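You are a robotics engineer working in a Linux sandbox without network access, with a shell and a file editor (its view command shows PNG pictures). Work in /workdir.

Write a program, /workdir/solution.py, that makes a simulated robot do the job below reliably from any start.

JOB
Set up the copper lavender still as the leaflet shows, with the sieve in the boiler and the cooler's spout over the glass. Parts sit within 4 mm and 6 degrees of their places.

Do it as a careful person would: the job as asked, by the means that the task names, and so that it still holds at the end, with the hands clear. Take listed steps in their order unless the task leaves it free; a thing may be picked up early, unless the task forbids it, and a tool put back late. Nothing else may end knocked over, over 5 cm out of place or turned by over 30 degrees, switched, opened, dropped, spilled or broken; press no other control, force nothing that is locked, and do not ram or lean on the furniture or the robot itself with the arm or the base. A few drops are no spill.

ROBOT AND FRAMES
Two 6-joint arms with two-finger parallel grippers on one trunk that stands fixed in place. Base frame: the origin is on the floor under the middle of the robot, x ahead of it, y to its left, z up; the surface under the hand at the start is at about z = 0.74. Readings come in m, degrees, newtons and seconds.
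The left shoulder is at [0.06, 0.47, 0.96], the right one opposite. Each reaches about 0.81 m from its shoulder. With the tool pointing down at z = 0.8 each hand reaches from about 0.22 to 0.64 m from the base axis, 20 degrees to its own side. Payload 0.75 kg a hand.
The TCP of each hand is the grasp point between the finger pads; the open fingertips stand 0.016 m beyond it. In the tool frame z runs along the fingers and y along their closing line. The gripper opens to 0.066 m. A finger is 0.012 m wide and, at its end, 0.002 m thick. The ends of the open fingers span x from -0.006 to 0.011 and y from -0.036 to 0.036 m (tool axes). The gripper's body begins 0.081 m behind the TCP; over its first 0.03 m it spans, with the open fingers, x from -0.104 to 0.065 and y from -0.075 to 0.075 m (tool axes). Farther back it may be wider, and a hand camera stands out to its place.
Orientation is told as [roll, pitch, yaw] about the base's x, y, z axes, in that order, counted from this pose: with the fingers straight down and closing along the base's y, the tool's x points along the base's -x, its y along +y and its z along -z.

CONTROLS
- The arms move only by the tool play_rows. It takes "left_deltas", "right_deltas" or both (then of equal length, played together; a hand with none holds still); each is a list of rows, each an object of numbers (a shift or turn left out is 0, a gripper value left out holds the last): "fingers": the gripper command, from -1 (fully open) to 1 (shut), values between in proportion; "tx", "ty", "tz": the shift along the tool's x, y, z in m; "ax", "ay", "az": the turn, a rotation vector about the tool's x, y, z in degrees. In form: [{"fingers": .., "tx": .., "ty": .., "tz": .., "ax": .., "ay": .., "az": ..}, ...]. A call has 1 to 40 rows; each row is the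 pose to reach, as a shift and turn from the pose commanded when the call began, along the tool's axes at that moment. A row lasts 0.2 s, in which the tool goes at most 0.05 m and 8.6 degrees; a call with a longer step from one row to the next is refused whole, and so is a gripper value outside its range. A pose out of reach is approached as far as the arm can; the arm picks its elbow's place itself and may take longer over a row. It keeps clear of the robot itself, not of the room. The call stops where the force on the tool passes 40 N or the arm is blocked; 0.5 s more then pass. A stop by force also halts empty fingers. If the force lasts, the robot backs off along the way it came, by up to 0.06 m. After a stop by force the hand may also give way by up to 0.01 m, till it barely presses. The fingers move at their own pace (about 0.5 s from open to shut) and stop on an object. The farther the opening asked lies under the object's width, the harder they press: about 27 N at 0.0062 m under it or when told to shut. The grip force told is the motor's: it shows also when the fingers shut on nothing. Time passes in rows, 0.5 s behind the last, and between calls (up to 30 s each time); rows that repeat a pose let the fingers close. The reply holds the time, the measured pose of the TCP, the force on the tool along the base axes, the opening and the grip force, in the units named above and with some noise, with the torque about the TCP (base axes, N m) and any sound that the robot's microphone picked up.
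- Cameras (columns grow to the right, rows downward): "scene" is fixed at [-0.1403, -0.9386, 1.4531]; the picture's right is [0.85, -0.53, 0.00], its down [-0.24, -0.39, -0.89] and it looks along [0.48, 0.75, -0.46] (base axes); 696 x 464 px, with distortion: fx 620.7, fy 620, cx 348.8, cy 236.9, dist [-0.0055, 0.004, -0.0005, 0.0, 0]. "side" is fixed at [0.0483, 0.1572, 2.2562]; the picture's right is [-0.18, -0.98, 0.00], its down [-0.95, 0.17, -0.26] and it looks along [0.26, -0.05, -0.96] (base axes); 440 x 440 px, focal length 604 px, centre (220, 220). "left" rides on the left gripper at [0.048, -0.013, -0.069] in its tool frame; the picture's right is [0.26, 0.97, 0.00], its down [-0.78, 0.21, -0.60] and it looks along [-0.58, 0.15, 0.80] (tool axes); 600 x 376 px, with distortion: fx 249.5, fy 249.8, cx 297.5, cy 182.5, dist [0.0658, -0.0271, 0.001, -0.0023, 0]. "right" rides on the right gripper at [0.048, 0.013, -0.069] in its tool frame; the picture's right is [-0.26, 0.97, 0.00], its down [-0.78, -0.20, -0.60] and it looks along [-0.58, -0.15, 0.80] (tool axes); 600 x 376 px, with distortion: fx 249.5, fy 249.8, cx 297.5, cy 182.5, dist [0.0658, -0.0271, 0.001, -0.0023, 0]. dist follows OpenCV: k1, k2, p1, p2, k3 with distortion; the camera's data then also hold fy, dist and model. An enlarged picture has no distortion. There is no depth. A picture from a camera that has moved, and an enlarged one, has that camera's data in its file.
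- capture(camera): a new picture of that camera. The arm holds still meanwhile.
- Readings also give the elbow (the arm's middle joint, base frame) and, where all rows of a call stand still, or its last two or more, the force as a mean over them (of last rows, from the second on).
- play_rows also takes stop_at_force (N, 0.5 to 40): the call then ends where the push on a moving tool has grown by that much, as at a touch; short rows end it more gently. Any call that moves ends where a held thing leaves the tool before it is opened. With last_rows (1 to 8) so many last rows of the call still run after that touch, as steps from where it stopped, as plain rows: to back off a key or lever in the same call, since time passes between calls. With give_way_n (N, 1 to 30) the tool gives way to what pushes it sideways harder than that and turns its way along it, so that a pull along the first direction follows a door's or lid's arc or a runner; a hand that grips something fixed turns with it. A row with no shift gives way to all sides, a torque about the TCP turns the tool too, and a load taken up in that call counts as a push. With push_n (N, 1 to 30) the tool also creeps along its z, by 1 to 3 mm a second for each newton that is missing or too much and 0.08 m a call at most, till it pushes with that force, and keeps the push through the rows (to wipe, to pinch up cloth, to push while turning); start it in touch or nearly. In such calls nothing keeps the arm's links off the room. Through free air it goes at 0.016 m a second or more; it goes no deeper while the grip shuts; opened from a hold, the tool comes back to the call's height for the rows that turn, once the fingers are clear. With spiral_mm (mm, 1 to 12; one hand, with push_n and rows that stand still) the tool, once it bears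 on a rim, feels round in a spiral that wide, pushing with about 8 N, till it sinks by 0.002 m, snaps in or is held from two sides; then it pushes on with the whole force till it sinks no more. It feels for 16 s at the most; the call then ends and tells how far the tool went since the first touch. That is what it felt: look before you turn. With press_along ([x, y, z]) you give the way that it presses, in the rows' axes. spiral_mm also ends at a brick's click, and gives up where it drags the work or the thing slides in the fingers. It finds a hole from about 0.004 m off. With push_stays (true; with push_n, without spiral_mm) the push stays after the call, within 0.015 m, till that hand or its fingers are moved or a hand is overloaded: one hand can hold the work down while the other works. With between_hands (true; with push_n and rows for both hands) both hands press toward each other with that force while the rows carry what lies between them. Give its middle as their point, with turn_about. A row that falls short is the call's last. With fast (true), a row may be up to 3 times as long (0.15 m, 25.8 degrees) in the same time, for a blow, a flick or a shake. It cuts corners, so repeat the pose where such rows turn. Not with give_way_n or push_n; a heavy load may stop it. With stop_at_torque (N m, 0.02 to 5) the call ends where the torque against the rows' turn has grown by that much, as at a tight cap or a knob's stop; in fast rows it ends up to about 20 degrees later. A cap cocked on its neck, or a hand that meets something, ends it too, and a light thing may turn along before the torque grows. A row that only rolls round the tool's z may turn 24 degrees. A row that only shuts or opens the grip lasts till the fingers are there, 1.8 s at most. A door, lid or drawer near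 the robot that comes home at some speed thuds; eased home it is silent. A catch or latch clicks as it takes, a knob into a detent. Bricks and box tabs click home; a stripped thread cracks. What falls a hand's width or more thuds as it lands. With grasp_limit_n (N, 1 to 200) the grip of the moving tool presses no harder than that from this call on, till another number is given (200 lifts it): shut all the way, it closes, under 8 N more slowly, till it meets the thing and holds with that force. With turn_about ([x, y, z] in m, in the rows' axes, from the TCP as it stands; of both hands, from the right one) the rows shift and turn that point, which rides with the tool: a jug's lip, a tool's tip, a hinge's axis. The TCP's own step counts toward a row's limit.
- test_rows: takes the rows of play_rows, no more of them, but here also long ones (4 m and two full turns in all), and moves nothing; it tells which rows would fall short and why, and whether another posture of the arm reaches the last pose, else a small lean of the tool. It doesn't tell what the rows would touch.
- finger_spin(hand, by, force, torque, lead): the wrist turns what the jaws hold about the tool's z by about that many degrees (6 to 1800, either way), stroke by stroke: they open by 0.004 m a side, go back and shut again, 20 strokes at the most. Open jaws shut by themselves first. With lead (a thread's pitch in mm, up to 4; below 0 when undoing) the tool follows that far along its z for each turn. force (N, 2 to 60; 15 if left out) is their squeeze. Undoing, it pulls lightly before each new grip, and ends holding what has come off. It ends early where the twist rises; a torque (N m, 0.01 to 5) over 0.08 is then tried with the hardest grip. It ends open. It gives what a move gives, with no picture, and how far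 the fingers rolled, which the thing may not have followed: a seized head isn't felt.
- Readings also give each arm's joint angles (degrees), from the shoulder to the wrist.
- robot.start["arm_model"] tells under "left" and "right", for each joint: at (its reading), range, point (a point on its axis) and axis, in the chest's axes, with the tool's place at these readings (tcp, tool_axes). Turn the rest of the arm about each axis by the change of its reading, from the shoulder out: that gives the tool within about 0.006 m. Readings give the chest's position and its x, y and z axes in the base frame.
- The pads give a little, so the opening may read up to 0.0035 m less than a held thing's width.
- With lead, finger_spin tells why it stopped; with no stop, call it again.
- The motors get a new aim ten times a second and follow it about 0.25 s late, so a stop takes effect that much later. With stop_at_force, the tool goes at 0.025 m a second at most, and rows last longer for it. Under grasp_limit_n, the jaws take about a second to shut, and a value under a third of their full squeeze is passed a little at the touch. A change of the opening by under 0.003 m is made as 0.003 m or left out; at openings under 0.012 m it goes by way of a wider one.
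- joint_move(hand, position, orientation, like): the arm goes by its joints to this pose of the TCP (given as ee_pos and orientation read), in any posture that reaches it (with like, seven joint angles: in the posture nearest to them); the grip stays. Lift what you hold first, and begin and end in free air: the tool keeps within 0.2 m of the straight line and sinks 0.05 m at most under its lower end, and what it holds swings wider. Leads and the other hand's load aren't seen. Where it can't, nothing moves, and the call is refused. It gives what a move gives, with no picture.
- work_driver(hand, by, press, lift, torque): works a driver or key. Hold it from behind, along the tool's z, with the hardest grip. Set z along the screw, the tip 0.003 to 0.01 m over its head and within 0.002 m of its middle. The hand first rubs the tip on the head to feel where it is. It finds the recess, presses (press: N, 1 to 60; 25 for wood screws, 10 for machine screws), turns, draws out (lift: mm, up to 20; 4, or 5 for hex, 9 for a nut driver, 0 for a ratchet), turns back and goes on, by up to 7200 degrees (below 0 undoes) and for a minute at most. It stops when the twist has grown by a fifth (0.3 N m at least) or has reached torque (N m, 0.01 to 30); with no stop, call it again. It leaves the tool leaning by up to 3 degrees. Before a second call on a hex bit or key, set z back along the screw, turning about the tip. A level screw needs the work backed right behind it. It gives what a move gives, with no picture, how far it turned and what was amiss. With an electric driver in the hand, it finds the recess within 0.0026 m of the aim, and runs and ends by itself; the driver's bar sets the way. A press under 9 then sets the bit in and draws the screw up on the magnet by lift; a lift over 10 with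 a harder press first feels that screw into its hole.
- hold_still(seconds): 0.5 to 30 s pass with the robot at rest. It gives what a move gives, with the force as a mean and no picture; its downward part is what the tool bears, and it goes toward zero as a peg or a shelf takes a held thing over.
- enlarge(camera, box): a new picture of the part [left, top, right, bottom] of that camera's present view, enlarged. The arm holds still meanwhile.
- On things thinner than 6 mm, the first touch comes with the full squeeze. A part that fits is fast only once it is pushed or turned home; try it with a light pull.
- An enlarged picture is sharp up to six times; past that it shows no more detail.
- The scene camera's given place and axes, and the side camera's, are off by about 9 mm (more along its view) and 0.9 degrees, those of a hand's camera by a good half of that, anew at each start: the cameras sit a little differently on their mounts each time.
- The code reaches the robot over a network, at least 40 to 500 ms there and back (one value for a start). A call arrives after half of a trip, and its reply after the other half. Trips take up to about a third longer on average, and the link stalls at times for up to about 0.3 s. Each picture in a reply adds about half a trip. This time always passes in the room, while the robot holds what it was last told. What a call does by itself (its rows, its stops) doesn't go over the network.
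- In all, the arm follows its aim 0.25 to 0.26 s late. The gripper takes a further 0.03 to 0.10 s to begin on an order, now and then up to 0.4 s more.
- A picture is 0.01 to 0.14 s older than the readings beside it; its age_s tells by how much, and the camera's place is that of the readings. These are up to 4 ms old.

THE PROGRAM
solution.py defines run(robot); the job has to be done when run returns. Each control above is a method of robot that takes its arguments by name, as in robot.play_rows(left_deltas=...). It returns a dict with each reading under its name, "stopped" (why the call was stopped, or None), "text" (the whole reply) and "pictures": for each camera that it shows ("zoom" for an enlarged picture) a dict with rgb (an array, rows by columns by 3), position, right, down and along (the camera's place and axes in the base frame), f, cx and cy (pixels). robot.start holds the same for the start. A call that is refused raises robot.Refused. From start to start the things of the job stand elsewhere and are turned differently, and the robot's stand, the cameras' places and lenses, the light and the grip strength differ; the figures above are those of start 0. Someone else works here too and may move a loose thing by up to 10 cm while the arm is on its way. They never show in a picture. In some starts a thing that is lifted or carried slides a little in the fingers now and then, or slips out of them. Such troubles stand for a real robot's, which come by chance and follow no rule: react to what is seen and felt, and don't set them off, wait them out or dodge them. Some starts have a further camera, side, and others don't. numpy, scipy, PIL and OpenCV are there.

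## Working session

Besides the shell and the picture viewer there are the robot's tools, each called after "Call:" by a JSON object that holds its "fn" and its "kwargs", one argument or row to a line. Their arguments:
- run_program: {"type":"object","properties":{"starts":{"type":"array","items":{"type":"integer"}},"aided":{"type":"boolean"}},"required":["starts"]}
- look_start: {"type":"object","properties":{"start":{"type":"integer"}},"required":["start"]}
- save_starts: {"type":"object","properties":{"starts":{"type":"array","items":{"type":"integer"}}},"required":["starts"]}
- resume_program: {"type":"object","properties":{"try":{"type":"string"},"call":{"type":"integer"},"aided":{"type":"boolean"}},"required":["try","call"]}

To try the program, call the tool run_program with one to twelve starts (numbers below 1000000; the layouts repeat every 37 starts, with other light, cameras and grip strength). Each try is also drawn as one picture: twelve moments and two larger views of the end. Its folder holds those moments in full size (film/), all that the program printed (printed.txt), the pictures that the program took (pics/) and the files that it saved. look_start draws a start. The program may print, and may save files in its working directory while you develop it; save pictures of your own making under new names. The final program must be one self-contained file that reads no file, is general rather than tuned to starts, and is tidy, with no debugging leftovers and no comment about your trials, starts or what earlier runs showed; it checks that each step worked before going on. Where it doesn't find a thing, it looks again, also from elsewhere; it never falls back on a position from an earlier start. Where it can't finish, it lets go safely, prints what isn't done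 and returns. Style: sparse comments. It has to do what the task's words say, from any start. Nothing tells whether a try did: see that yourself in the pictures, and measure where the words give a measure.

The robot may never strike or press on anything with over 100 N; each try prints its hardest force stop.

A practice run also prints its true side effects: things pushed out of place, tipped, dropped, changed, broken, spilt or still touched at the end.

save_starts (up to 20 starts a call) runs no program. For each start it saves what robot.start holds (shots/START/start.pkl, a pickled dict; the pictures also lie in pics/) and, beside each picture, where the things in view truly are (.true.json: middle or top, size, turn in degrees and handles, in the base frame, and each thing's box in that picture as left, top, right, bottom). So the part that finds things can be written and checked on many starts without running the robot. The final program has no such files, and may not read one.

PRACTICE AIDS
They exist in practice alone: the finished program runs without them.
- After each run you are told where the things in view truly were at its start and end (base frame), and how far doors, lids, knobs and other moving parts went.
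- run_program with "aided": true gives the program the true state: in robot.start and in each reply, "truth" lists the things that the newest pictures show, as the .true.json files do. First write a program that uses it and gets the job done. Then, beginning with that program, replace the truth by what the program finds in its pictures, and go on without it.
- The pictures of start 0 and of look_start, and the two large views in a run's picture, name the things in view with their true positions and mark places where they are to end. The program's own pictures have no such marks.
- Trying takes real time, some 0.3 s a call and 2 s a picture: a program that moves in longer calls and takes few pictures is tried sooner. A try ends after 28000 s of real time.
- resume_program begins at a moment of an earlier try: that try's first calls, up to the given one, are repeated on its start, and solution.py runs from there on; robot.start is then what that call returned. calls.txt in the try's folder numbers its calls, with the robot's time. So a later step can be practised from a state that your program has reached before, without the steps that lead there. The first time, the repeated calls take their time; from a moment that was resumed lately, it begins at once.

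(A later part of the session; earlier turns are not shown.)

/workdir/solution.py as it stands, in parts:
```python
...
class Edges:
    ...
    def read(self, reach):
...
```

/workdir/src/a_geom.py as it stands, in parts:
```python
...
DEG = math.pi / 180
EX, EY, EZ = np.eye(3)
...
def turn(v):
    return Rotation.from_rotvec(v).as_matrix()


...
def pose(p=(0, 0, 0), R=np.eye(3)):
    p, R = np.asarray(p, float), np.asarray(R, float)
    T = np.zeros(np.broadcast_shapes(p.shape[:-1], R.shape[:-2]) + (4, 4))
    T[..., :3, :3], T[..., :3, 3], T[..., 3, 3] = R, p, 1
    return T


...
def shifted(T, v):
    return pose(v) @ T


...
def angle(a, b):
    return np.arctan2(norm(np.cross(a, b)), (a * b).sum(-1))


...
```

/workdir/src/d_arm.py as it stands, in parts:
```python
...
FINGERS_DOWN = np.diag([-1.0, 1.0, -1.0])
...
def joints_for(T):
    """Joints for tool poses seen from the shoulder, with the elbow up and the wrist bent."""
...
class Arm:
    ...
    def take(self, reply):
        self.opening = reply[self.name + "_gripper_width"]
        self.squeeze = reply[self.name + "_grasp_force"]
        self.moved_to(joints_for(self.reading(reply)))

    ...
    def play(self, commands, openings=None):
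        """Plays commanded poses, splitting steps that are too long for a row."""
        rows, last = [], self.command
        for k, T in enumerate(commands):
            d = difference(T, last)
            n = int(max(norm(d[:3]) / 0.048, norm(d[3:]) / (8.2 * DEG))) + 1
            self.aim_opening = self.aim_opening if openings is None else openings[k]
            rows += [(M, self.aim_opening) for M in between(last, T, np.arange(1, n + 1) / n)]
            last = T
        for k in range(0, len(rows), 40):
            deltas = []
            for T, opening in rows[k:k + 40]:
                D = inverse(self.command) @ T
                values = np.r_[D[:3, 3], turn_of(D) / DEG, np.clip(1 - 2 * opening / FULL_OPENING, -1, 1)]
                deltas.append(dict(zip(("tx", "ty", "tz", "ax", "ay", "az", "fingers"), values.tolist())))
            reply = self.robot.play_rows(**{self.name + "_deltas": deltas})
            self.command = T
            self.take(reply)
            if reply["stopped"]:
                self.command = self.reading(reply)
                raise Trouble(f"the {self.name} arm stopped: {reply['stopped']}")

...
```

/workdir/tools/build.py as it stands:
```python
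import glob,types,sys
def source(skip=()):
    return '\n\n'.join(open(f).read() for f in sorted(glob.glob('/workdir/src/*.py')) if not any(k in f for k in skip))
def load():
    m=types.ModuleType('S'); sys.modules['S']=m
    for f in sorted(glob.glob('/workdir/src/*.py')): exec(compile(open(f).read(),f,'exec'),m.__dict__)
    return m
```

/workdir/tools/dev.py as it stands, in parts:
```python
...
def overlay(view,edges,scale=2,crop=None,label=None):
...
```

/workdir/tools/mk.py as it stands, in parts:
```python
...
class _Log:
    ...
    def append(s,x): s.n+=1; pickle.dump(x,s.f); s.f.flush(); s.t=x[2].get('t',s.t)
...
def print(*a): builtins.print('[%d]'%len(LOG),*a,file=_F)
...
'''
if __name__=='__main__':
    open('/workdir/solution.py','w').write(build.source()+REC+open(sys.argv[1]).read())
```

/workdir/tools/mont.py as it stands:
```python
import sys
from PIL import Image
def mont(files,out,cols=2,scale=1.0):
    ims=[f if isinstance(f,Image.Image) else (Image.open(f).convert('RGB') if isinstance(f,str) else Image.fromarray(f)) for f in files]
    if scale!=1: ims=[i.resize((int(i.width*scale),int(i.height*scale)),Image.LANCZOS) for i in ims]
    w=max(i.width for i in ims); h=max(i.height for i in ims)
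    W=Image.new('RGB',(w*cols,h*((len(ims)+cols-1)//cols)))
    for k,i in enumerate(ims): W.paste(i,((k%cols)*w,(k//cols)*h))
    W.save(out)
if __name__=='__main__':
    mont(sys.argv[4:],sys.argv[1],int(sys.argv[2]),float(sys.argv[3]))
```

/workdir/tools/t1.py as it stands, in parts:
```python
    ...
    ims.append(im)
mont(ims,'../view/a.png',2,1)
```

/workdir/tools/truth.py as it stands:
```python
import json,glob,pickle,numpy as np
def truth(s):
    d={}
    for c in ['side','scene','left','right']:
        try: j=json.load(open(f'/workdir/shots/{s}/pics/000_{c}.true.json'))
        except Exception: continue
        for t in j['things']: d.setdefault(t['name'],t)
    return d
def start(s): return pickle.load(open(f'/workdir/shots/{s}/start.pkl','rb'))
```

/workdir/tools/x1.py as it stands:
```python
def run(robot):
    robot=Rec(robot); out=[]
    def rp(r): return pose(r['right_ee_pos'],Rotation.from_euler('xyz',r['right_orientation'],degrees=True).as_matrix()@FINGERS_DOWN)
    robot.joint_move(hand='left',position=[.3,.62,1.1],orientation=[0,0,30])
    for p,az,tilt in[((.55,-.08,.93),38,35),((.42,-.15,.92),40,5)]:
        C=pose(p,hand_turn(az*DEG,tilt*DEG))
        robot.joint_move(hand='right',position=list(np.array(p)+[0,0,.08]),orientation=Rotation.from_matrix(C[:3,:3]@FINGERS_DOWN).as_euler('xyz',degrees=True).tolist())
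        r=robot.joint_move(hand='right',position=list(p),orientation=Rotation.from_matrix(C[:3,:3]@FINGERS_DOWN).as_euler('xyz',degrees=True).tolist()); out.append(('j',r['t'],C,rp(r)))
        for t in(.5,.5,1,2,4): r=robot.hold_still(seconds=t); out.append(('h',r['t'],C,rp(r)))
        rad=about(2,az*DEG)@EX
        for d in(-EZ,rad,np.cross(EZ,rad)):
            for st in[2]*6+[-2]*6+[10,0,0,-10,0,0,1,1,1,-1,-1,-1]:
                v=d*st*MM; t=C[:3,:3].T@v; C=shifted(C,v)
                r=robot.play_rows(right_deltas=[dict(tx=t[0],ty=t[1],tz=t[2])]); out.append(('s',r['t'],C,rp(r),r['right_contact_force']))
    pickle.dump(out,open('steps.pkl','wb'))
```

Call:
{"fn": "run_program", "kwargs": {
  "starts": [0,12,5]
}}

```text
start 0: the program ran to its end; ended at 710 s after 486 calls; force stops 0; side effects: none; picture: runs/011_start0/film.png
truly, at the start (base frame, m): spirit burner middle [0.444, 0.043, 0.769], turned -78.0 degrees; boiler middle [0.645, 0.255, 0.784], turned -90.0 degrees; sieve middle [0.363, 0.164, 0.757], turned -142.0 degrees; column middle [0.64, 0.16, 0.775], turned 109.0 degrees; onion head middle [0.532, 0.291, 0.782], turned 179.0 degrees; cooler middle [0.647, -0.21, 0.788], turned -90.0 degrees; cooling coil middle [0.562, -0.248, 0.799], turned 35.0 degrees; swan neck middle [0.598, -0.31, 0.802], turned -180.0 degrees; thermometer middle [0.443, -0.141, 0.765], turned -46.0 degrees; collecting glass middle [0.47, -0.296, 0.776], turned -168.0 degrees; still stand middle [0.56, -0.02, 0.795], turned -90.0 degrees; lavender still board middle [0.55, -0.02, 0.772], turned -90.0 degrees
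truly, at the end (base frame, m): spirit burner middle [0.577, 0.045, 0.785], turned -11.0 degrees; boiler middle [0.579, 0.045, 0.846], turned -175.0 degrees; sieve middle [0.579, 0.045, 0.881], turned 1.0 degrees; column middle [0.58, 0.045, 0.893], turned 95.0 degrees; onion head middle [0.58, 0.045, 0.938], turned -137.0 degrees; cooler middle [0.565, -0.09, 0.868], turned -90.0 degrees; cooling coil middle [0.579, -0.09, 0.883], turned 164.0 degrees; swan neck middle [0.58, -0.022, 0.966], turned -91.0 degrees; thermometer middle [0.581, 0.015, 1.013], turned 20.0 degrees; collecting glass middle [0.521, -0.089, 0.792], turned 66.0 degrees
truly, parts that move: brown carton back top flap turns from 90 (shut) to 0 (open) degrees: 0 at the start, 0 to 0 on the way, 0 at the end; brown carton front top flap turns from 90 (shut) to 0 (open) degrees: 0 at the start, 0 to 0 on the way, 0 at the end; brown carton left top flap turns from 90 (shut) to 0 (open) degrees: 0 at the start, 0 to 0 on the way, 0 at the end

start 12: the program ran to its end; ended at 252 s after 161 calls; force stops 0; side effects: ls boiler is still touched; picture: runs/011_start12/film.png
truly, at the start (base frame, m): spirit burner middle [0.357, 0.244, 0.757], turned 12.0 degrees; boiler middle [0.645, 0.305, 0.784], turned -90.0 degrees; sieve middle [0.4, 0.144, 0.769], turned 76.0 degrees; column middle [0.59, 0.213, 0.775], turned -90.0 degrees; onion head middle [0.537, 0.365, 0.782], turned 162.0 degrees; cooler middle [0.635, -0.192, 0.788], turned -117.0 degrees; cooling coil middle [0.543, -0.194, 0.799], turned 22.0 degrees; swan neck middle [0.597, -0.26, 0.802], turned 180.0 degrees; thermometer middle [0.442, 0.072, 0.765], turned -114.0 degrees; collecting glass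 middle [0.439, -0.076, 0.776], turned 14.0 degrees; still stand middle [0.56, 0.03, 0.795], turned -90.0 degrees; lavender still board middle [0.55, 0.03, 0.772], turned -90.0 degrees
truly, at the end (base frame, m): spirit burner middle [0.579, 0.095, 0.785], turned 130.0 degrees; boiler middle [0.583, 0.092, 0.859], turned 159.0 degrees; sieve middle [0.4, 0.144, 0.769], turned 76.0 degrees; column middle [0.59, 0.213, 0.775], turned -90.0 degrees; onion head middle [0.537, 0.365, 0.782], turned 162.0 degrees; cooler middle [0.635, -0.192, 0.788], turned -117.0 degrees; cooling coil middle [0.543, -0.194, 0.799], turned 22.0 degrees; swan neck middle [0.597, -0.26, 0.802], turned 180.0 degrees; thermometer middle [0.442, 0.072, 0.765], turned -114.0 degrees; collecting glass middle [0.52, -0.04, 0.792], turned 55.0 degrees; still stand middle [0.56, 0.03, 0.795], turned -90.0 degrees; lavender still board middle [0.55, 0.03, 0.772], turned -90.0 degrees; lavender still leaflet middle [0.839, 0.322, 0.873], turned -92.0 degrees; carton leaflet middle [0.826, -0.17, 0.873], turned 90.0 degrees; thyme tin middle [0.995, 0.03, 0.765], turned 90.0 degrees
rt.T[:3, 3])
    ~~~~~~~~~^^^^^^^^^^^^^^^^^^^^^^^^^^^
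  File "solution.py", line 1089, in creep
    self.go(T, 0.06)
    ~~~~~~~^^^^^^^^^
  File "solution.py", line 1080, in go
    raise Trouble(f"the {self.name} arm can't go straight there")
<run_path>.Trouble: the left arm can't go straight there

start 5: the program ran to its end; ended at 77 s after 53 calls; force stops 0; side effects: none; picture: runs/011_start5/film.png
truly, at the start (base frame, m): spirit burner middle [0.343, 0.248, 0.757], turned -131.0 degrees; boiler middle [0.634, 0.297, 0.784], turned 81.0 degrees; sieve middle [0.367, 0.144, 0.757], turned -105.0 degrees; column middle [0.59, 0.163, 0.775], turned -90.0 degrees; onion head middle [0.524, 0.294, 0.782], turned 25.0 degrees; cooler middle [0.661, -0.242, 0.788], turned 170.0 degrees; cooling coil middle [0.545, -0.21, 0.799], turned -90.0 degrees; swan neck middle [0.598, -0.31, 0.802], turned -180.0 degrees; thermometer middle [0.44, -0.201, 0.765], turned 55.0 degrees; collecting glass middle [0.353, -0.232, 0.764], turned -106.0 degrees; still stand middle [0.56, -0.02, 0.795], turned -90.0 degrees; lavender still board middle [0.55, -0.02, 0.772], turned -90.0 degrees
truly, at the end (base frame, m): spirit burner middle [0.343, 0.248, 0.757], turned -131.0 degrees; boiler middle [0.634, 0.297, 0.784], turned 81.0 degrees; sieve middle [0.367, 0.144, 0.757], turned -105.0 degrees; column middle [0.59, 0.163, 0.775], turned -90.0 degrees; onion head middle [0.524, 0.294, 0.782], turned 25.0 degrees; cooler middle [0.661, -0.242, 0.788], turned 170.0 degrees; cooling coil middle [0.545, -0.21, 0.799], turned -90.0 degrees; swan neck middle [0.598, -0.31, 0.802], turned -180.0 degrees; thermometer middle [0.44, -0.201, 0.765], turned 55.0 degrees; collecting glass middle [0.353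, -0.232, 0.764], turned -106.0 degrees; still stand middle [0.56, -0.02, 0.795], turned -90.0 degrees; lavender still board middle [0.55, -0.02, 0.772], turned -90.0 degrees
    bring(cell,name)
    ~~~~~^^^^^^^^^^^
  File "solution.py", line 1820, in bring
    hop = plan(cell, part, seat_of(cell, name))
  File "solution.py", line 1682, in plan
    raise Trouble(f"no grip brings the {name} to its place")
<run_path>.Trouble: no grip brings the spirit burner to its place
```

View /workdir/runs/011_start0/film.png

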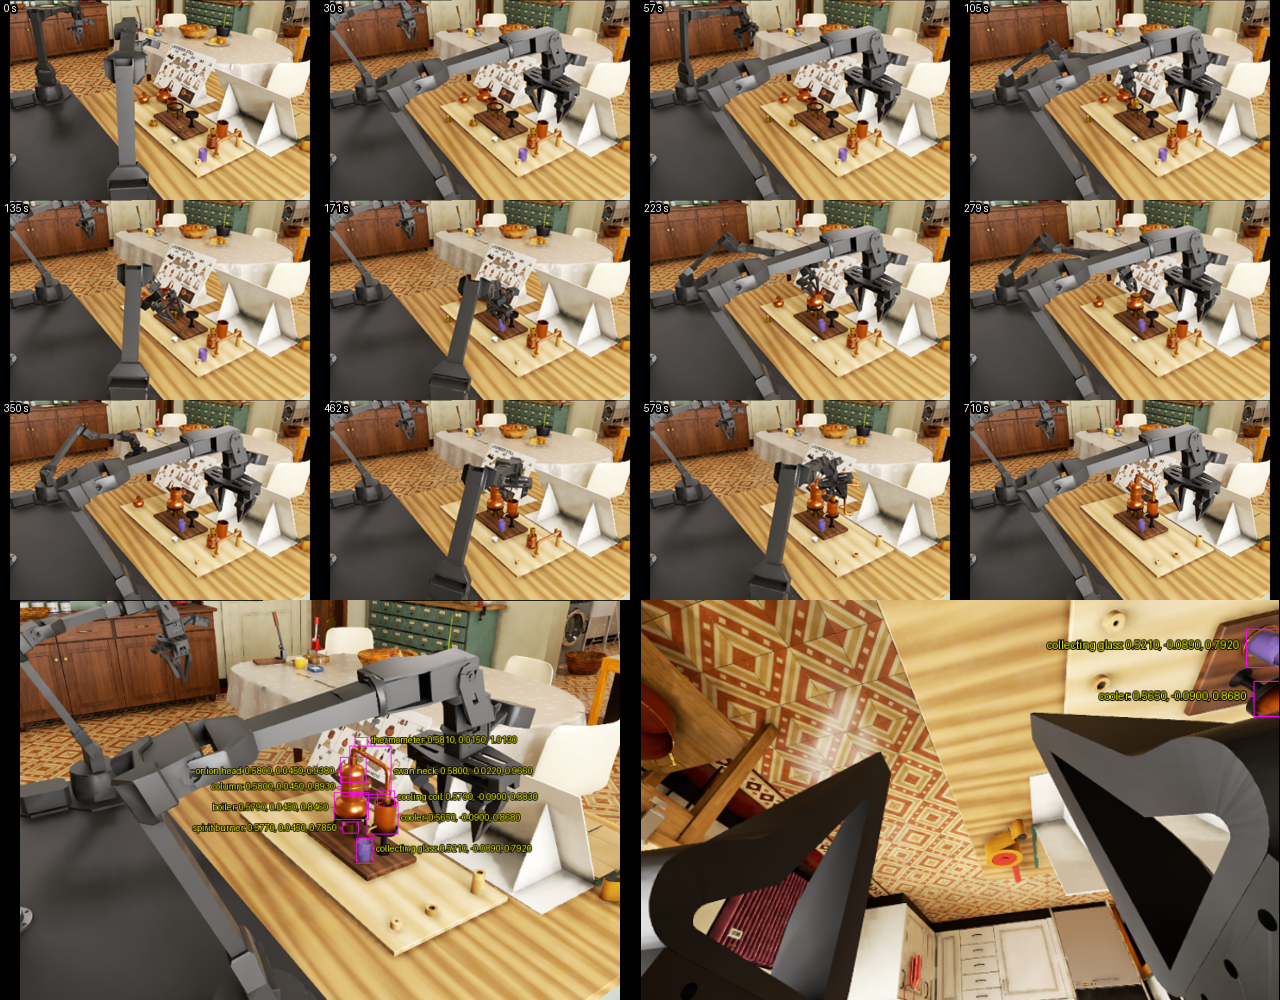

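```bash
cd /workdir; grep -v observe runs/011_start0/dbg.txt | tail -n +20 | cut -c1-170; tail -32 runs/011_start12/dbg.txt | grep -v "^ " | cut -c1-250
```

```text
[48] ===== spirit burner 60.0
[54] found spirit burner 0.44 [0.446 0.067 0.769] tilt 0 
[54] plan spirit burner left last cost 7.1/7.1 (0.1 2.7) width 5 tilts 25u 25u drop 0.006 [-38.  58.  46.  -5.  50.  -1.]
[65] closed spirit burner 0.0036 26.9 [-1.2  0.7 -1.   0.3  0.   0.2]
[76] down spirit burner [-1.1  0.5  2.8  0.   0.2 -0.2]
[78] seen spirit burner [-0.8 -0.2  4.5 -0.1  0.  -0.2]
[84] misfit spirit burner 0.8 mm 0.2 deg
[84] ===== collecting glass 119.9
[91] found collecting glass 0.66 [ 0.468 -0.274  0.776] tilt 0 
[91] plan collecting glass right last cost 0.2/0.2 (0.1 0.1) width 36 tilts 15u 15u drop 0.0 [42. 50. 59. -9. 58. 48.]
[102] closed collecting glass 0.0343 26.8 [-0.5  0.6 -1.  -0.1  0.2  0.2]
[115] down collecting glass [ 1.1  0.9  2.1 -0.1 -0.2  0.1]
[117] seen collecting glass [ 1.4  0.6  2.2 -0.1 -0.2  0. ]
[122] misfit collecting glass 1.6 mm 0.2 deg
[122] ===== boiler 177.4
[129] found boiler 0.57 [0.651 0.275 0.784] tilt 0 
[129] plan boiler left last cost 0.4/0.4 (0.1 0.2) width 56 tilts 35u 35u drop 0.0 [-33.  48.  54. -25.  45.  33.]
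[142] closed boiler 0.0554 26.9 [ 0.5 -0.8 -0.1 -0.1  0.  -0.2]
[154] down boiler [ 0.4  0.4 -0.5 -0.2 -0.1  0. ]
[156] seen boiler [ 0.6  0.5 -0.5 -0.  -0.  -0. ]
[161] misfit boiler 2.3 mm 0.0 deg
[161] ===== sieve 236.6
[167] found sieve 0.37 [0.369 0.188 0.757] tilt 0 
[167] plan sieve left last cost 0.4/0.4 (0.2 0.2) width 13 tilts 35u 35u drop 0.0 [-42.  47.  53.  13.  47. -34.]
[180] closed sieve 0.0116 25.3 [-0.8  0.5 -0.4  0.1  0.1 -0.2]
[194] down sieve [ 0.1  0.1  0.6  0.1 -0.2 -0.2]
[196] seen sieve [ 0.2  0.1  0.4 -0.1  0.2 -0.2]
[202] misfit sieve 0.5 mm 0.3 deg
[202] ===== column 294.0
[208] found column 0.50 [0.645 0.18  0.775] tilt 0 
[208] plan column left last cost 0.6/0.6 (0.3 0.3) width 56 tilts 35u 35u drop 0.0 [-37.  45.  56.  -6.  43.  -0.]
[221] closed column 0.0551 25.6 [-0.2 -0.2 -0.4  0.1 -0.1 -0.2]
[232] down column [ 0.7 -1.   2.5 -0.2 -0.2 -0.1]
[234] seen column [ 0.2 -0.1  2.4 -0.3 -0.2 -0.1]
[239] misfit column 0.6 mm 0.2 deg
[239] ===== onion head 342.0
[251] found onion head 0.47 [0.485 0.283 0.782] tilt 0 
[257] found onion head 0.47 [0.484 0.283 0.782] tilt 0 
[257] plan onion head left last cost 0.8/0.8 (0.1 0.7) width 22 tilts 45o 45o drop 0.0 [ -30.   42.   55.  -40.   50. -129.]
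[269] closed onion head 0.0198 26.9 [-0.2  0.4 -1.   0.2 -0.2 -0.2]
[281] down onion head [ 0.1 -0.5 -0.2 -0.  -0.1  0.2]
[283] seen onion head [ 0.  -0.4 -0.3  0.   0.   0.1]
[288] misfit onion head 1.0 mm 0.9 deg
[288] ===== cooler 408.4
[295] found cooler 0.56 [ 0.647 -0.19   0.788] tilt 0 0.6184477440822475
[295] plan cooler right last cost 0.9/0.9 (0.8 0.1) width 52 tilts 30u 30u drop 0.0 [ 33.  43.  60.  14.  47. -22.]
[307] closed cooler 0.0521 25.9 [0.  0.2 0.1 0.1 0.  0. ]
[318] down cooler [ 0.1  0.4 -0.7  0.1 -0.  -0.1]
[320] seen cooler [-0.1  0.6 -0.4  0.   0.   0.2]
[325] misfit cooler 1.1 mm 0.1 deg
[325] ===== cooling coil 461.7
[331] found cooling coil 0.54 [ 0.561 -0.227  0.799] tilt 0 0.6257104178470629
[331] plan cooling coil right last cost 0.6/0.6 (0.1 0.5) width 22 tilts 55o 55o drop 0.0 [21. 48. 58. 61. 62. 89.]
[344] closed cooling coil 0.0211 25.9 [ 0.  -0.7 -0.5 -0.2  0.1  0.1]
[363] down cooling coil [-0.   1.3  0.5  0.5  0.5 -0.3]
[365] seen cooling coil [ 1.4 -0.6 -0.4 -0.6 -0.4 -0.3]
[371] misfit cooling coil 1.2 mm 1.2 deg
[371] ===== swan neck 533.7
[377] found swan neck 0.57 [ 0.595 -0.29   0.802] tilt 0 
[377] plan swan neck right last cost 3.4/3.4 (3.1 0.3) width 11 tilts 46o 46o drop 0.0 [ 42.  37.  58. -10.  39. 133.]
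[389] closed swan neck 0.0109 27.1 [-0.1  0.3  0.4  0.2 -0.1  0. ]
[405] down swan neck [ 3.   1.3  4.5  0.5 -0.6 -0.1]
[407] seen swan neck [2.7 3.2 1.9 2.8 0.3 2.2]
[412] misfit swan neck 3.3 mm 3.8 deg
[412] ===== swan neck 606.9
[418] found swan neck 0.47 [ 0.58  -0.002  0.968] tilt 1 
[418] plan swan neck right last cost 0.5/0.5 (0.3 0.3) width 11 tilts 44o 44o drop 0.0 [ 37.  39.  55.  15.  42. 115.]
[431] closed swan neck 0.0109 24.5 [-0.9 -0.5 -1.7 -0.1  0.4 -0.1]
[442] down swan neck [ 1.6  1.1  3.7  0.7 -0.3 -0.3]
[444] seen swan neck [0.8 3.1 1.3 3.1 1.1 1.3]
[449] misfit swan neck 0.4 mm 3.8 deg
[449] ===== thermometer 653.1
[455] found thermometer 0.54 [ 0.443 -0.119  0.765] tilt 0 
[455] plan thermometer right last cost 1.3/1.3 (0.1 1.2) width 30 tilts 60u 60u drop 0.0 [43. 37. 60. -6. 22.  9.]
[466] closed thermometer 0.0287 25.8 [ 1.2  0.4  1.2  0.4 -0.3  0.1]
[479] down thermometer [-0.7 -1.   1.4 -0.   0.2 -0.3]
[481] seen thermometer [-1.  -1.3  0.7 -0.3  0.4 -0.1]
[486] misfit thermometer 1.2 mm 0.1 deg
[487] t 817.3300862312317 55.672532329 710.5 209.444
[130] ===== boiler 184.9
[134] left observe [ 0.8 -0.3 -0.  -0.  -0.1  0. ] sd [0.4 0.5 0.3 0.1 0.1 0.1] | board 0.82/180 | stand 0.63/201 | column 0.54/296 | spirit b 0.61/24
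[137] left observe [-0.1  0.3  0.8  0.1  0.  -0.1] sd [0.6 0.4 0.5 0.1 0.1 0.1] | board 0.84/197 | column 0.47/252 | onion he 0.57/182
[137] found boiler 0.65 [0.654 0.299 0.784] tilt 0 
[137] plan boiler left last cost 0.3/0.3 (0.1 0.1) width 56 tilts 30o 30o drop 0.0 [ -29.   49.   53.  -23.   58. -130.]
[142] left observe [ 0.  -1.  -0.2  0.  -0.1 -0. ] sd [0.3 0.3 0.2 0.1 0.1 0.1] | board 0.94/112 | stand 0.49/153 | column 0.56/352 | onion he 0.67/29 | spirit b 0.70/15 | boiler 0.62/927 [ 0.1 -0.1  0.2 -0.2 -0.1  0. ]
[145] left observe [-0.  -0.1  0.2  0.   0.1  0. ] sd [0.3 0.2 0.2 0.1 0.1 0.1] | board 0.94/102 | column 0.57/348 | boiler 0.57/931 [ 0.1 -0.1 -0.  -0.  -0.1 -0. ]
[147] left observe [ 0.   0.1 -0.2  0.  -0.   0. ] sd [0.2 0.2 0.2 0.1 0.1 0.1] | board 0.93/49 | column 0.52/245 | boiler 0.59/444 [-0. -0.  0. -0.  0.  0.]
[151] closed boiler 0.0554 23.8 [ 1.5 -0.2  1.5 -0.  -0.3 -0.1]
[154] left observe [-0.  -0.3  0.  -0.1 -0.  -0. ] sd [0.3 0.3 0.3 0.1 0.1 0.1] | board 0.95/106 | column 0.56/302 | boiler 0.61/891 [-0.1  0.1 -0.4  0.   0.1  0. ]
[158] left observe [-0.4  0.2 -0.   0.1 -0.  -0. ] sd [0.3 0.3 0.2 0.1 0.1 0.1] | board 0.91/114 | stand 0.62/385 | column 0.52/319 | sieve 0.72/29 | collecti 0.57/179 | boiler 0.20/890 [ 0.8 -0.3 -0.3  0.3  1.2  0.2]
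[158] refit 0.201482139913094 [  4.6   5.3   7.5 -10.7  13.1  -6.2]
[162] left observe [-0.3  0.3  0.2 -0.1  0.   0. ] sd [0.3 0.3 0.2 0.1 0.1 0.1] | board 0.91/97 | stand 0.70/184 | column 0.51/510 | thermome 0.46/83 | onion he 0.66/68 | collecti 0.76/14 | boiler 0.21/880 [ 0.9 -0.4 -0.6  1.6  1.1  0.2]
[162] refit 0.25884101660299746 [ 6.8 -5.4 -0.5 17.3 18.4  1. ]
[162] Traceback (most recent call last):
<run_path>.Trouble: the left arm can't go straight there

[162] t 252.1066665649414 21.798057128 252.1 216.38
```

```bash
cd /workdir/tools; cat > replay.py <<'E'
from dev import *
import S
def read_log(run):
    out=[]; f=open(glob.glob(f'/workdir/runs/*{run}/log.pkl')[-1] if not os.path.exists(run) else run,'rb')
    while True:
        try: out.append(pickle.load(f))
        except EOFError: return out
def log_of(r,s): return read_log('/workdir/runs/%03d_start%d/log.pkl'%(r,s))
class Done(BaseException): pass
class Replay:
    class Refused(Exception): pass
    def __init__(s,L,upto=1e9): s.L=L; s.i=1; s.start=L[0][2]; s.upto=upto
    def __getattr__(s,n):
        def f(**k):
            if s.i>=min(len(s.L),s.upto): raise Done('end')
            m,kk,r=s.L[s.i]
            if m!=n: raise Done(f'diverged at {s.i}: {n} vs {m}')
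            s.i+=1
            if 'refused' in r: raise s.Refused(r['refused'])
            return r
        return f
def pics(L,idx,out='../view/a.png',cols=2,scale=1):
    ims=[]
    for i in idx:
        im=list(L[i][2]['pictures'].values())[0]['rgb'].copy(); cv2.putText(im,str(i),(4,16),0,.6,(0,0,0),3); cv2.putText(im,str(i),(4,16),0,.6,(255,255,255),1); ims.append(im)
    mont(ims,out,cols,scale)
def shots(L,a,b): return [i for i in range(a,min(b+1,len(L))) if L[i][0] in('capture','enlarge')]
if __name__=='__main__':
    r,s,a,b=map(int,sys.argv[1:5]); L=log_of(r,s); idx=shots(L,a,b)
    if len(sys.argv)>5: idx=[i for i in idx if L[i][0]=='capture']
    pics(L,idx,cols=3 if len(idx)>4 else 2,scale=.7 if len(idx)>4 else 1)
    for i in range(a,min(b+1,len(L))):
        n,k,x=L[i]
        if 't' in x and n=='play_rows':
            h=list(k)[0].split('_')[0]; print(i,h,len(k[h+'_deltas']),'t',x['t'],'w',x[h+'_gripper_width'],'F',x[h+'_grasp_force'],x[h+'_contact_force'],x['stopped'] or '',[l for l in x['text'].split('\n') if 'sound' in l.lower()])
E
python replay.py 11 12 150 162
```

```text
150 left 5 t 229.3 w 0.0554 F 23.8 [-1.0, -0.2, -0.5]  []
151 left 7 t 231.3 w 0.0554 F 23.7 [-2.4, 0.3, -3.4]  []
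154 left 40 t 240.7 w 0.0544 F 21.2 [-2.9, 2.0, -2.6]  []
155 left 30 t 247.4 w 0.0544 F 21.8 [2.0, -1.3, -1.9]  []
158 left 10 t 250.5 w 0.0544 F 21.4 [-0.8, -0.4, -3.2]  []
159 left 5 t 252.1 w 0.0544 F 21.3 [-0.4, 1.0, -2.4]  []
```

View /workdir/view/a.png

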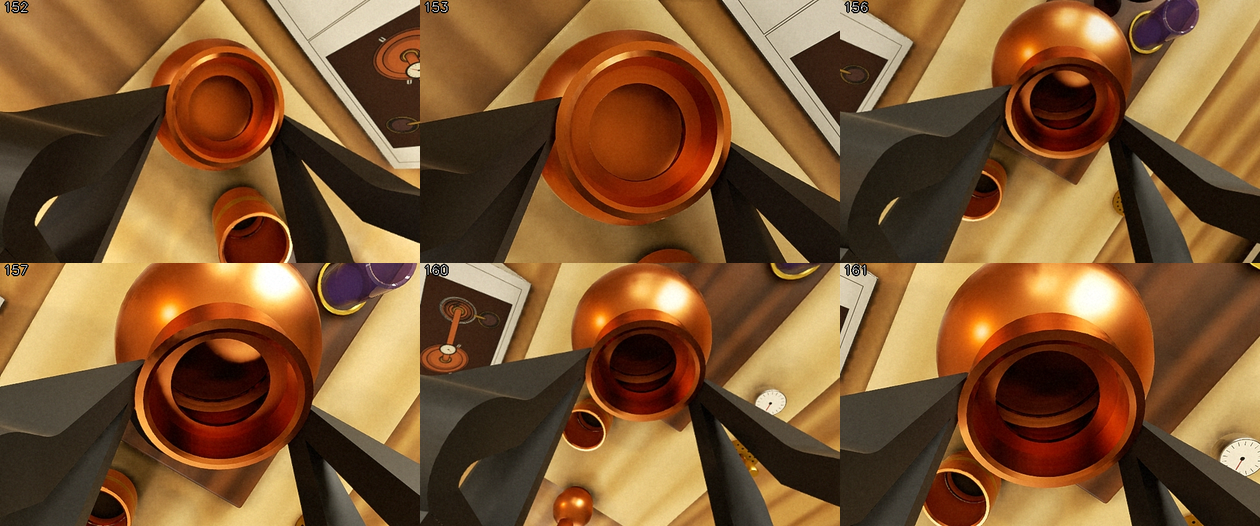

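```bash
cd /workdir/tools; cat >> replay.py <<'E'
def commands(L):
    """absolute commanded poses for each play_rows call"""
    C={}; out={}
    for i,(n,k,r) in enumerate(L):
        if n=='joint_move' and 'refused' not in r: C[k['hand']]=pose(k['position'],Rotation.from_euler('xyz',k['orientation'],degrees=True).as_matrix()@FINGERS_DOWN)
        if n=='play_rows':
            h=list(k)[0].split('_')[0]; out[i]=np.array([C[h]@pose([d['tx'],d['ty'],d['tz']],turn(np.array([d['ax'],d['ay'],d['az']])*DEG)) for d in k[h+'_deltas']]); C[h]=out[i][-1]
    return out
E
python - <<'E'
from replay import *
L=log_of(11,12); C=commands(L); T0=C[151][-1]; up=T0[:3,:3].T@EZ
for i in(154,155):
    for T in C[i][::4]: print(i,T[:3,3].round(3),'part tilt %.0f'%(angle(T[:3,:3]@up,EZ)/DEG),'g in tool',(T[2,:3]).round(2),(joints_for(shifted(T,[-.06,-.47,-.96]))/DEG).round())
print(L[154][2]['text'][:900])
E
```

```text
154 [0.644 0.305 0.857] part tilt 1 g in tool [ 0.5  -0.   -0.86] [-24.  47.  60.  30.  58. 111.]
154 [0.64  0.306 0.937] part tilt 1 g in tool [ 0.5   0.   -0.87] [-24.  42.  55.  27.  68. 116.]
154 [0.637 0.299 0.916] part tilt 2 g in tool [ 0.47  0.02 -0.88] [-24.  44.  55.  26.  68. 112.]
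154 [0.635 0.288 0.915] part tilt 11 g in tool [ 0.42  0.15 -0.9 ] [-25.  44.  54.  23.  68.  98.]
154 [0.631 0.271 0.915] part tilt 23 g in tool [ 0.26  0.3  -0.92] [-25.  44.  53.  19.  68.  76.]
154 [0.625 0.249 0.915] part tilt 36 g in tool [ 0.01  0.35 -0.94] [-26.  44.  51.  14.  69.  49.]
154 [0.622 0.236 0.916] part tilt 41 g in tool [-0.12  0.31 -0.94] [-26.  45.  51.  11.  69.  33.]
154 [0.618 0.223 0.917] part tilt 45 g in tool [-0.23  0.21 -0.95] [-26.  45.  50.   8.  69.  16.]
154 [0.614 0.209 0.919] part tilt 47 g in tool [-0.3   0.08 -0.95] [-27.  45.  49.   5.  69.  -1.]
154 [0.61  0.195 0.922] part tilt 48 g in tool [-0.3  -0.07 -0.95] [-27.  45.  48.   2.  69. -18.]
155 [0.606 0.181 0.925] part tilt 45 g in tool [-0.24 -0.2  -0.95] [-27.  45.  47.  -2.  69. -35.]
155 [0.602 0.168 0.929] part tilt 41 g in tool [-0.14 -0.3  -0.94] [-28.  45.  47.  -5.  69. -51.]
155 [0.595 0.149 0.935] part tilt 33 g in tool [ 0.06 -0.36 -0.93] [-28.  46.  46.  -9.  69. -74.]
155 [0.587 0.128 0.943] part tilt 20 g in tool [ 0.3  -0.29 -0.91] [ -29.   46.   44.  -14.   69. -101.]
155 [0.581 0.113 0.95 ] part tilt 8 g in tool [ 0.44 -0.14 -0.89] [ -29.   46.   43.  -18.   69. -121.]
155 [0.578 0.104 0.955] part tilt 1 g in tool [ 0.48 -0.03 -0.88] [ -30.   46.   43.  -20.   69. -132.]
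155 [0.576 0.102 0.938] part tilt 1 g in tool [ 0.49  0.   -0.87] [ -30.   47.   45.  -21.   67. -134.]
155 [0.576 0.102 0.901] part tilt 1 g in tool [ 0.49  0.   -0.87] [ -30.   48.   51.  -22.   61. -131.]
t: 240.7
left_ee_pos: [0.6038, 0.1886, 0.9101]
left_orientation: [-9.1, -13.6, 4.6]
left_contact_force: [-2.9, 2.0, -2.6]
left_torque: [0.05, 0.0, -0.01]
left_gripper_width: 0.0544
left_grasp_force: 21.2
left_joint angles: [27.1, 46.0, 0.0, 48.4, 0.8, 69.3, 30.4]
left_elbow: [0.2891, 0.353, 1.1249]
right_ee_pos: [0.3202, -0.4965, 1.1218]
right_orientation: [-1.7, -10.9, -0.4]
right_contact_force: [-0.7, -0.6, -0.1]
right_torque: [-0.01, -0.01, 0.01]
right_gripper_width: 0.0643
right_grasp_force: 0.0
right_joint angles: [-5.3, -24.6, 0.0, 102.9, -0.7, 90.7, -4.9]
right_elbow: [-0.01, -0.464, 1.258]
left joints allow a turn about the tool's z of: [200.0, -140.0]
chest position: [0.0002, -0.0001, 0.9598]
chest axes: [[1.0, 0.0, 0.0], [0.0, 1.0, 0.0], [0.0, 0.0, 1.0]]
```

```bash
cd /workdir/tools; cat >> replay.py <<'E'
def rerun(r,s,upto=1e9,script=None,quiet=True):
    """runs the solution.py of that try on its log; returns the module's namespace"""
    L=log_of(r,s); src=open('/workdir/runs/%03d_start%d/solution.py'%(r,s)).read() if script is None else script
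    ns={'__name__':'x'}; here=os.getcwd(); os.chdir('/tmp'); exec(compile(src,'solution.py','exec'),ns); os.chdir(here)
    R=Replay(L,upto); ns['Rec']=lambda r:r; ns['print']=(lambda *a:None) if quiet else (lambda *a:print('[%d]'%R.i,*a)); ns['KEEP']=True
    class Seen(dict):
        def append(s,x):
            s[R.i]=x
            for k in list(s)[:-14]: del s[k]
    ns['SEEN']=Seen(); C=ns['Cell']; init=C.__init__
    def init2(self,robot): ns['cell']=self; init(self,robot)
    C.__init__=init2
    try: ns['run'](R)
    except Done as e: print(e)
    return ns
def show(ns,keys,which=(0,1),out='../view/a.png',cols=2,scale=1):
    ims=[overlay(v,ns['SEEN'][k][1],1,label=str(k)) for k in keys for j,v in enumerate(ns['SEEN'][k][0]) if j in which]
    mont(ims,out,cols,scale)
E
ls ../runs/011_start0; grep -E "^\[(39[0-9]|40[0-9]|41[0-2])\]" ../runs/011_start0/dbg.txt | cut -c1-330;  python - <<'E'
from replay import *
ns=rerun(11,0,413,open('../solution.py').read()); print(list(ns['SEEN'])); show(ns,[k for k in ns['SEEN'] if k>395][-4:])
E
```

```text
calls.txt
dbg.txt
film
film.png
log.pkl
pics
printed.txt
solution.py
[392] right observe [-0.2  0.3 -0.1 -0.  -0.   0.1] sd [0.3 0.3 0.3 0.1 0.1 0.1] | board 0.58/206 | swan nec 0.67/277 [ 0.9  0.2 -0.7  0.9  1.5  0.8]
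[396] right observe [-0.1  0.1 -0.  -0.1  0.  -0. ] sd [0.3 0.3 0.2 0.1 0.1 0.1] | board 0.83/168 | stand 0.71/262 | boiler 0.54/289 | column 0.27/171 | onion he 0.58/240 | swan nec 0.67/269 [ 0.3  0.4 -1.2 -0.3  0.5  0.2]
[400] right observe [-0.4 -0.1  0.2  0.1 -0.2 -0. ] sd [0.2 0.2 0.2 0.1 0.1 0.1] | board 0.64/171 | stand 0.48/263 | boiler 0.45/295 | column 0.28/199 | onion he 0.57/157 | swan nec 0.61/261 [ 0.6 -0.  -0.5  0.3  1.2  0.4]
[405] down swan neck [ 3.   1.3  4.5  0.5 -0.6 -0.1]
[407] right observe [-1.1 -0.7 -0.6  0.1 -0.2  0. ] sd [0.2 0.2 0.2 0.1 0.1 0.1] | board 0.84/162 | stand 0.68/238 | boiler 0.57/295 | column 0.37/221 | onion he 0.61/122 | swan nec 0.63/266 [ 0.9 -0.3 -0.8  1.2  3.   0.3]
[407] seen swan neck [2.7 3.2 1.9 2.8 0.3 2.2]
[412] right observe [ 0.5  0.1  0.2 -0.1  0.1  0. ] sd [0.3 0.2 0.2 0.1 0.1 0.1] | board 0.86/202 | stand 0.73/371 | boiler 0.64/307 | column 0.33/242 | onion he 0.41/143 | cooler 0.64/140 | cooling  0.38/100 | swan nec 0.60/413 [-2.7  0.7  2.   1.5  3.1  1.4]
[412] misfit swan neck 3.3 mm 3.8 deg
[412] ===== swan neck 606.9
end
[359, 362, 365, 371, 374, 377, 381, 384, 386, 392, 396, 400, 407, 412]
```

View /workdir/view/a.png

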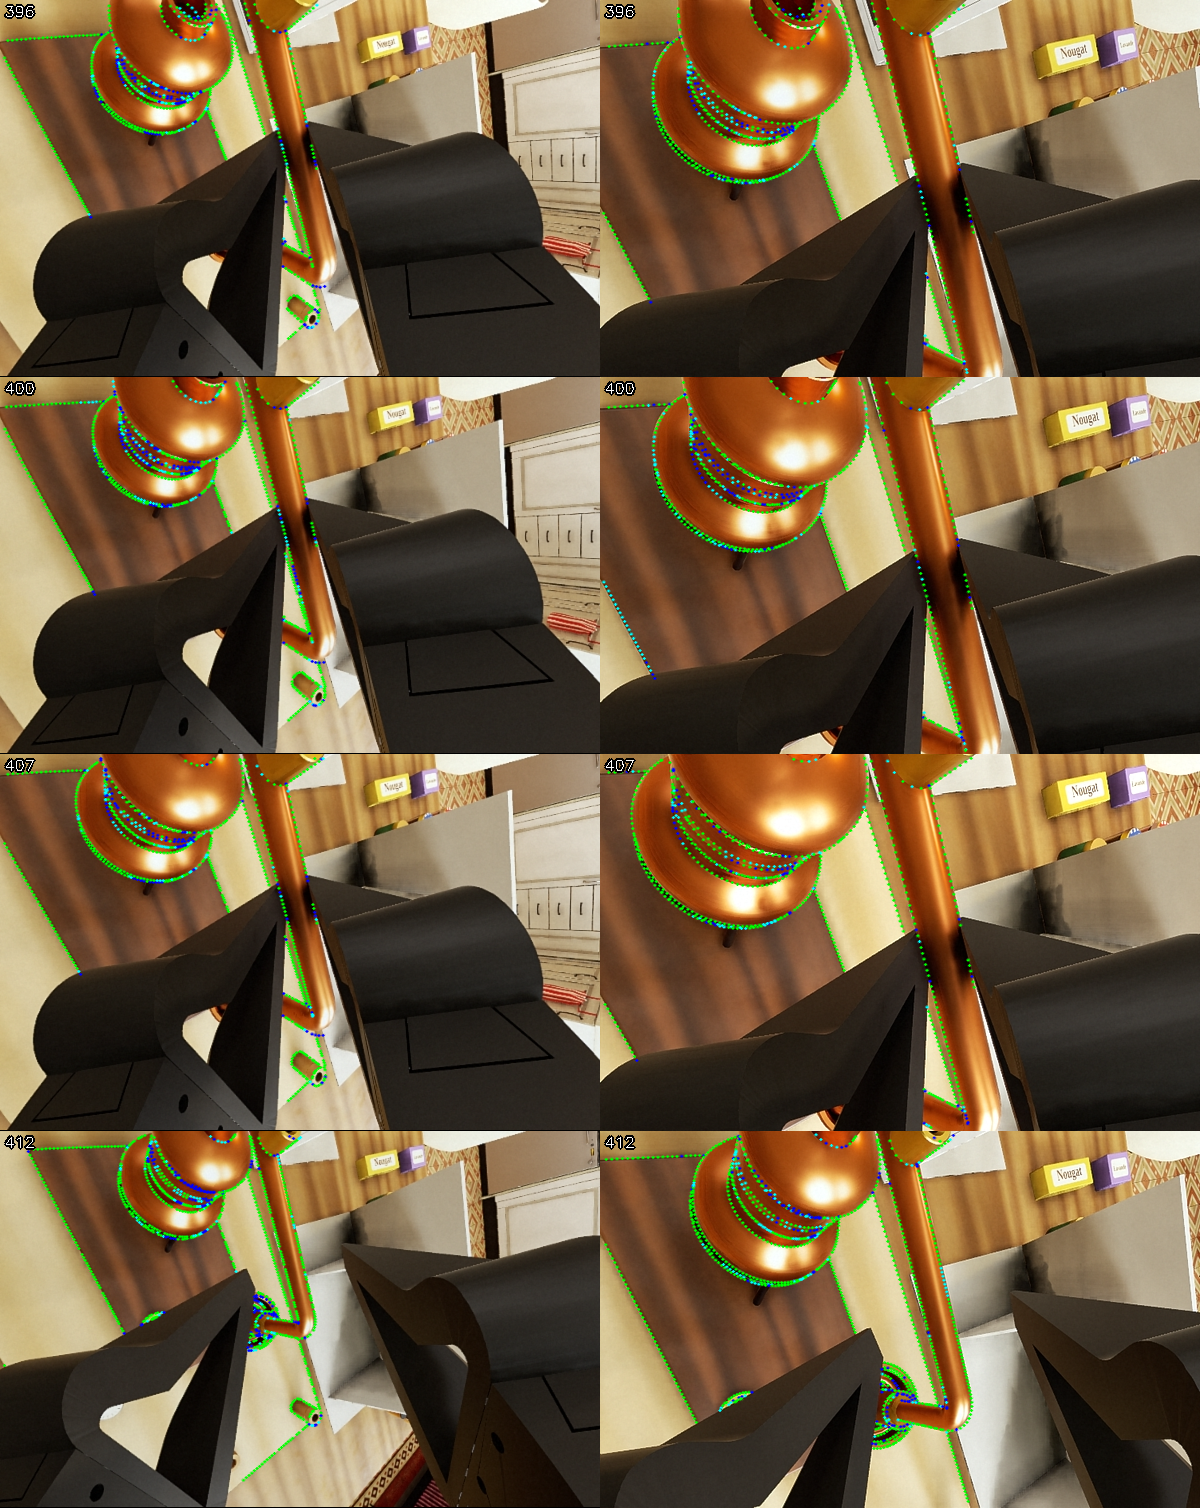

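```bash
cd /workdir/tools; python - <<'E'
from replay import *
ns=rerun(11,0,393); K=ns['SEEN']; ims=[]
for k,j in((374,1),(377,1),(381,1),(384,1),(386,0),(392,0)):
    v=K[k][0][j]; 
    if k<380:
        v.frame.parent; b=ns['cell'].parts['swan neck']; 
    e=[x for x in K[k][1] if x.body.name=='swan neck']
    ims.append(overlay(v,e,1,label=str(k)))
mont(ims,'../view/a.png',2,1.2)
E
```

```text
end
```

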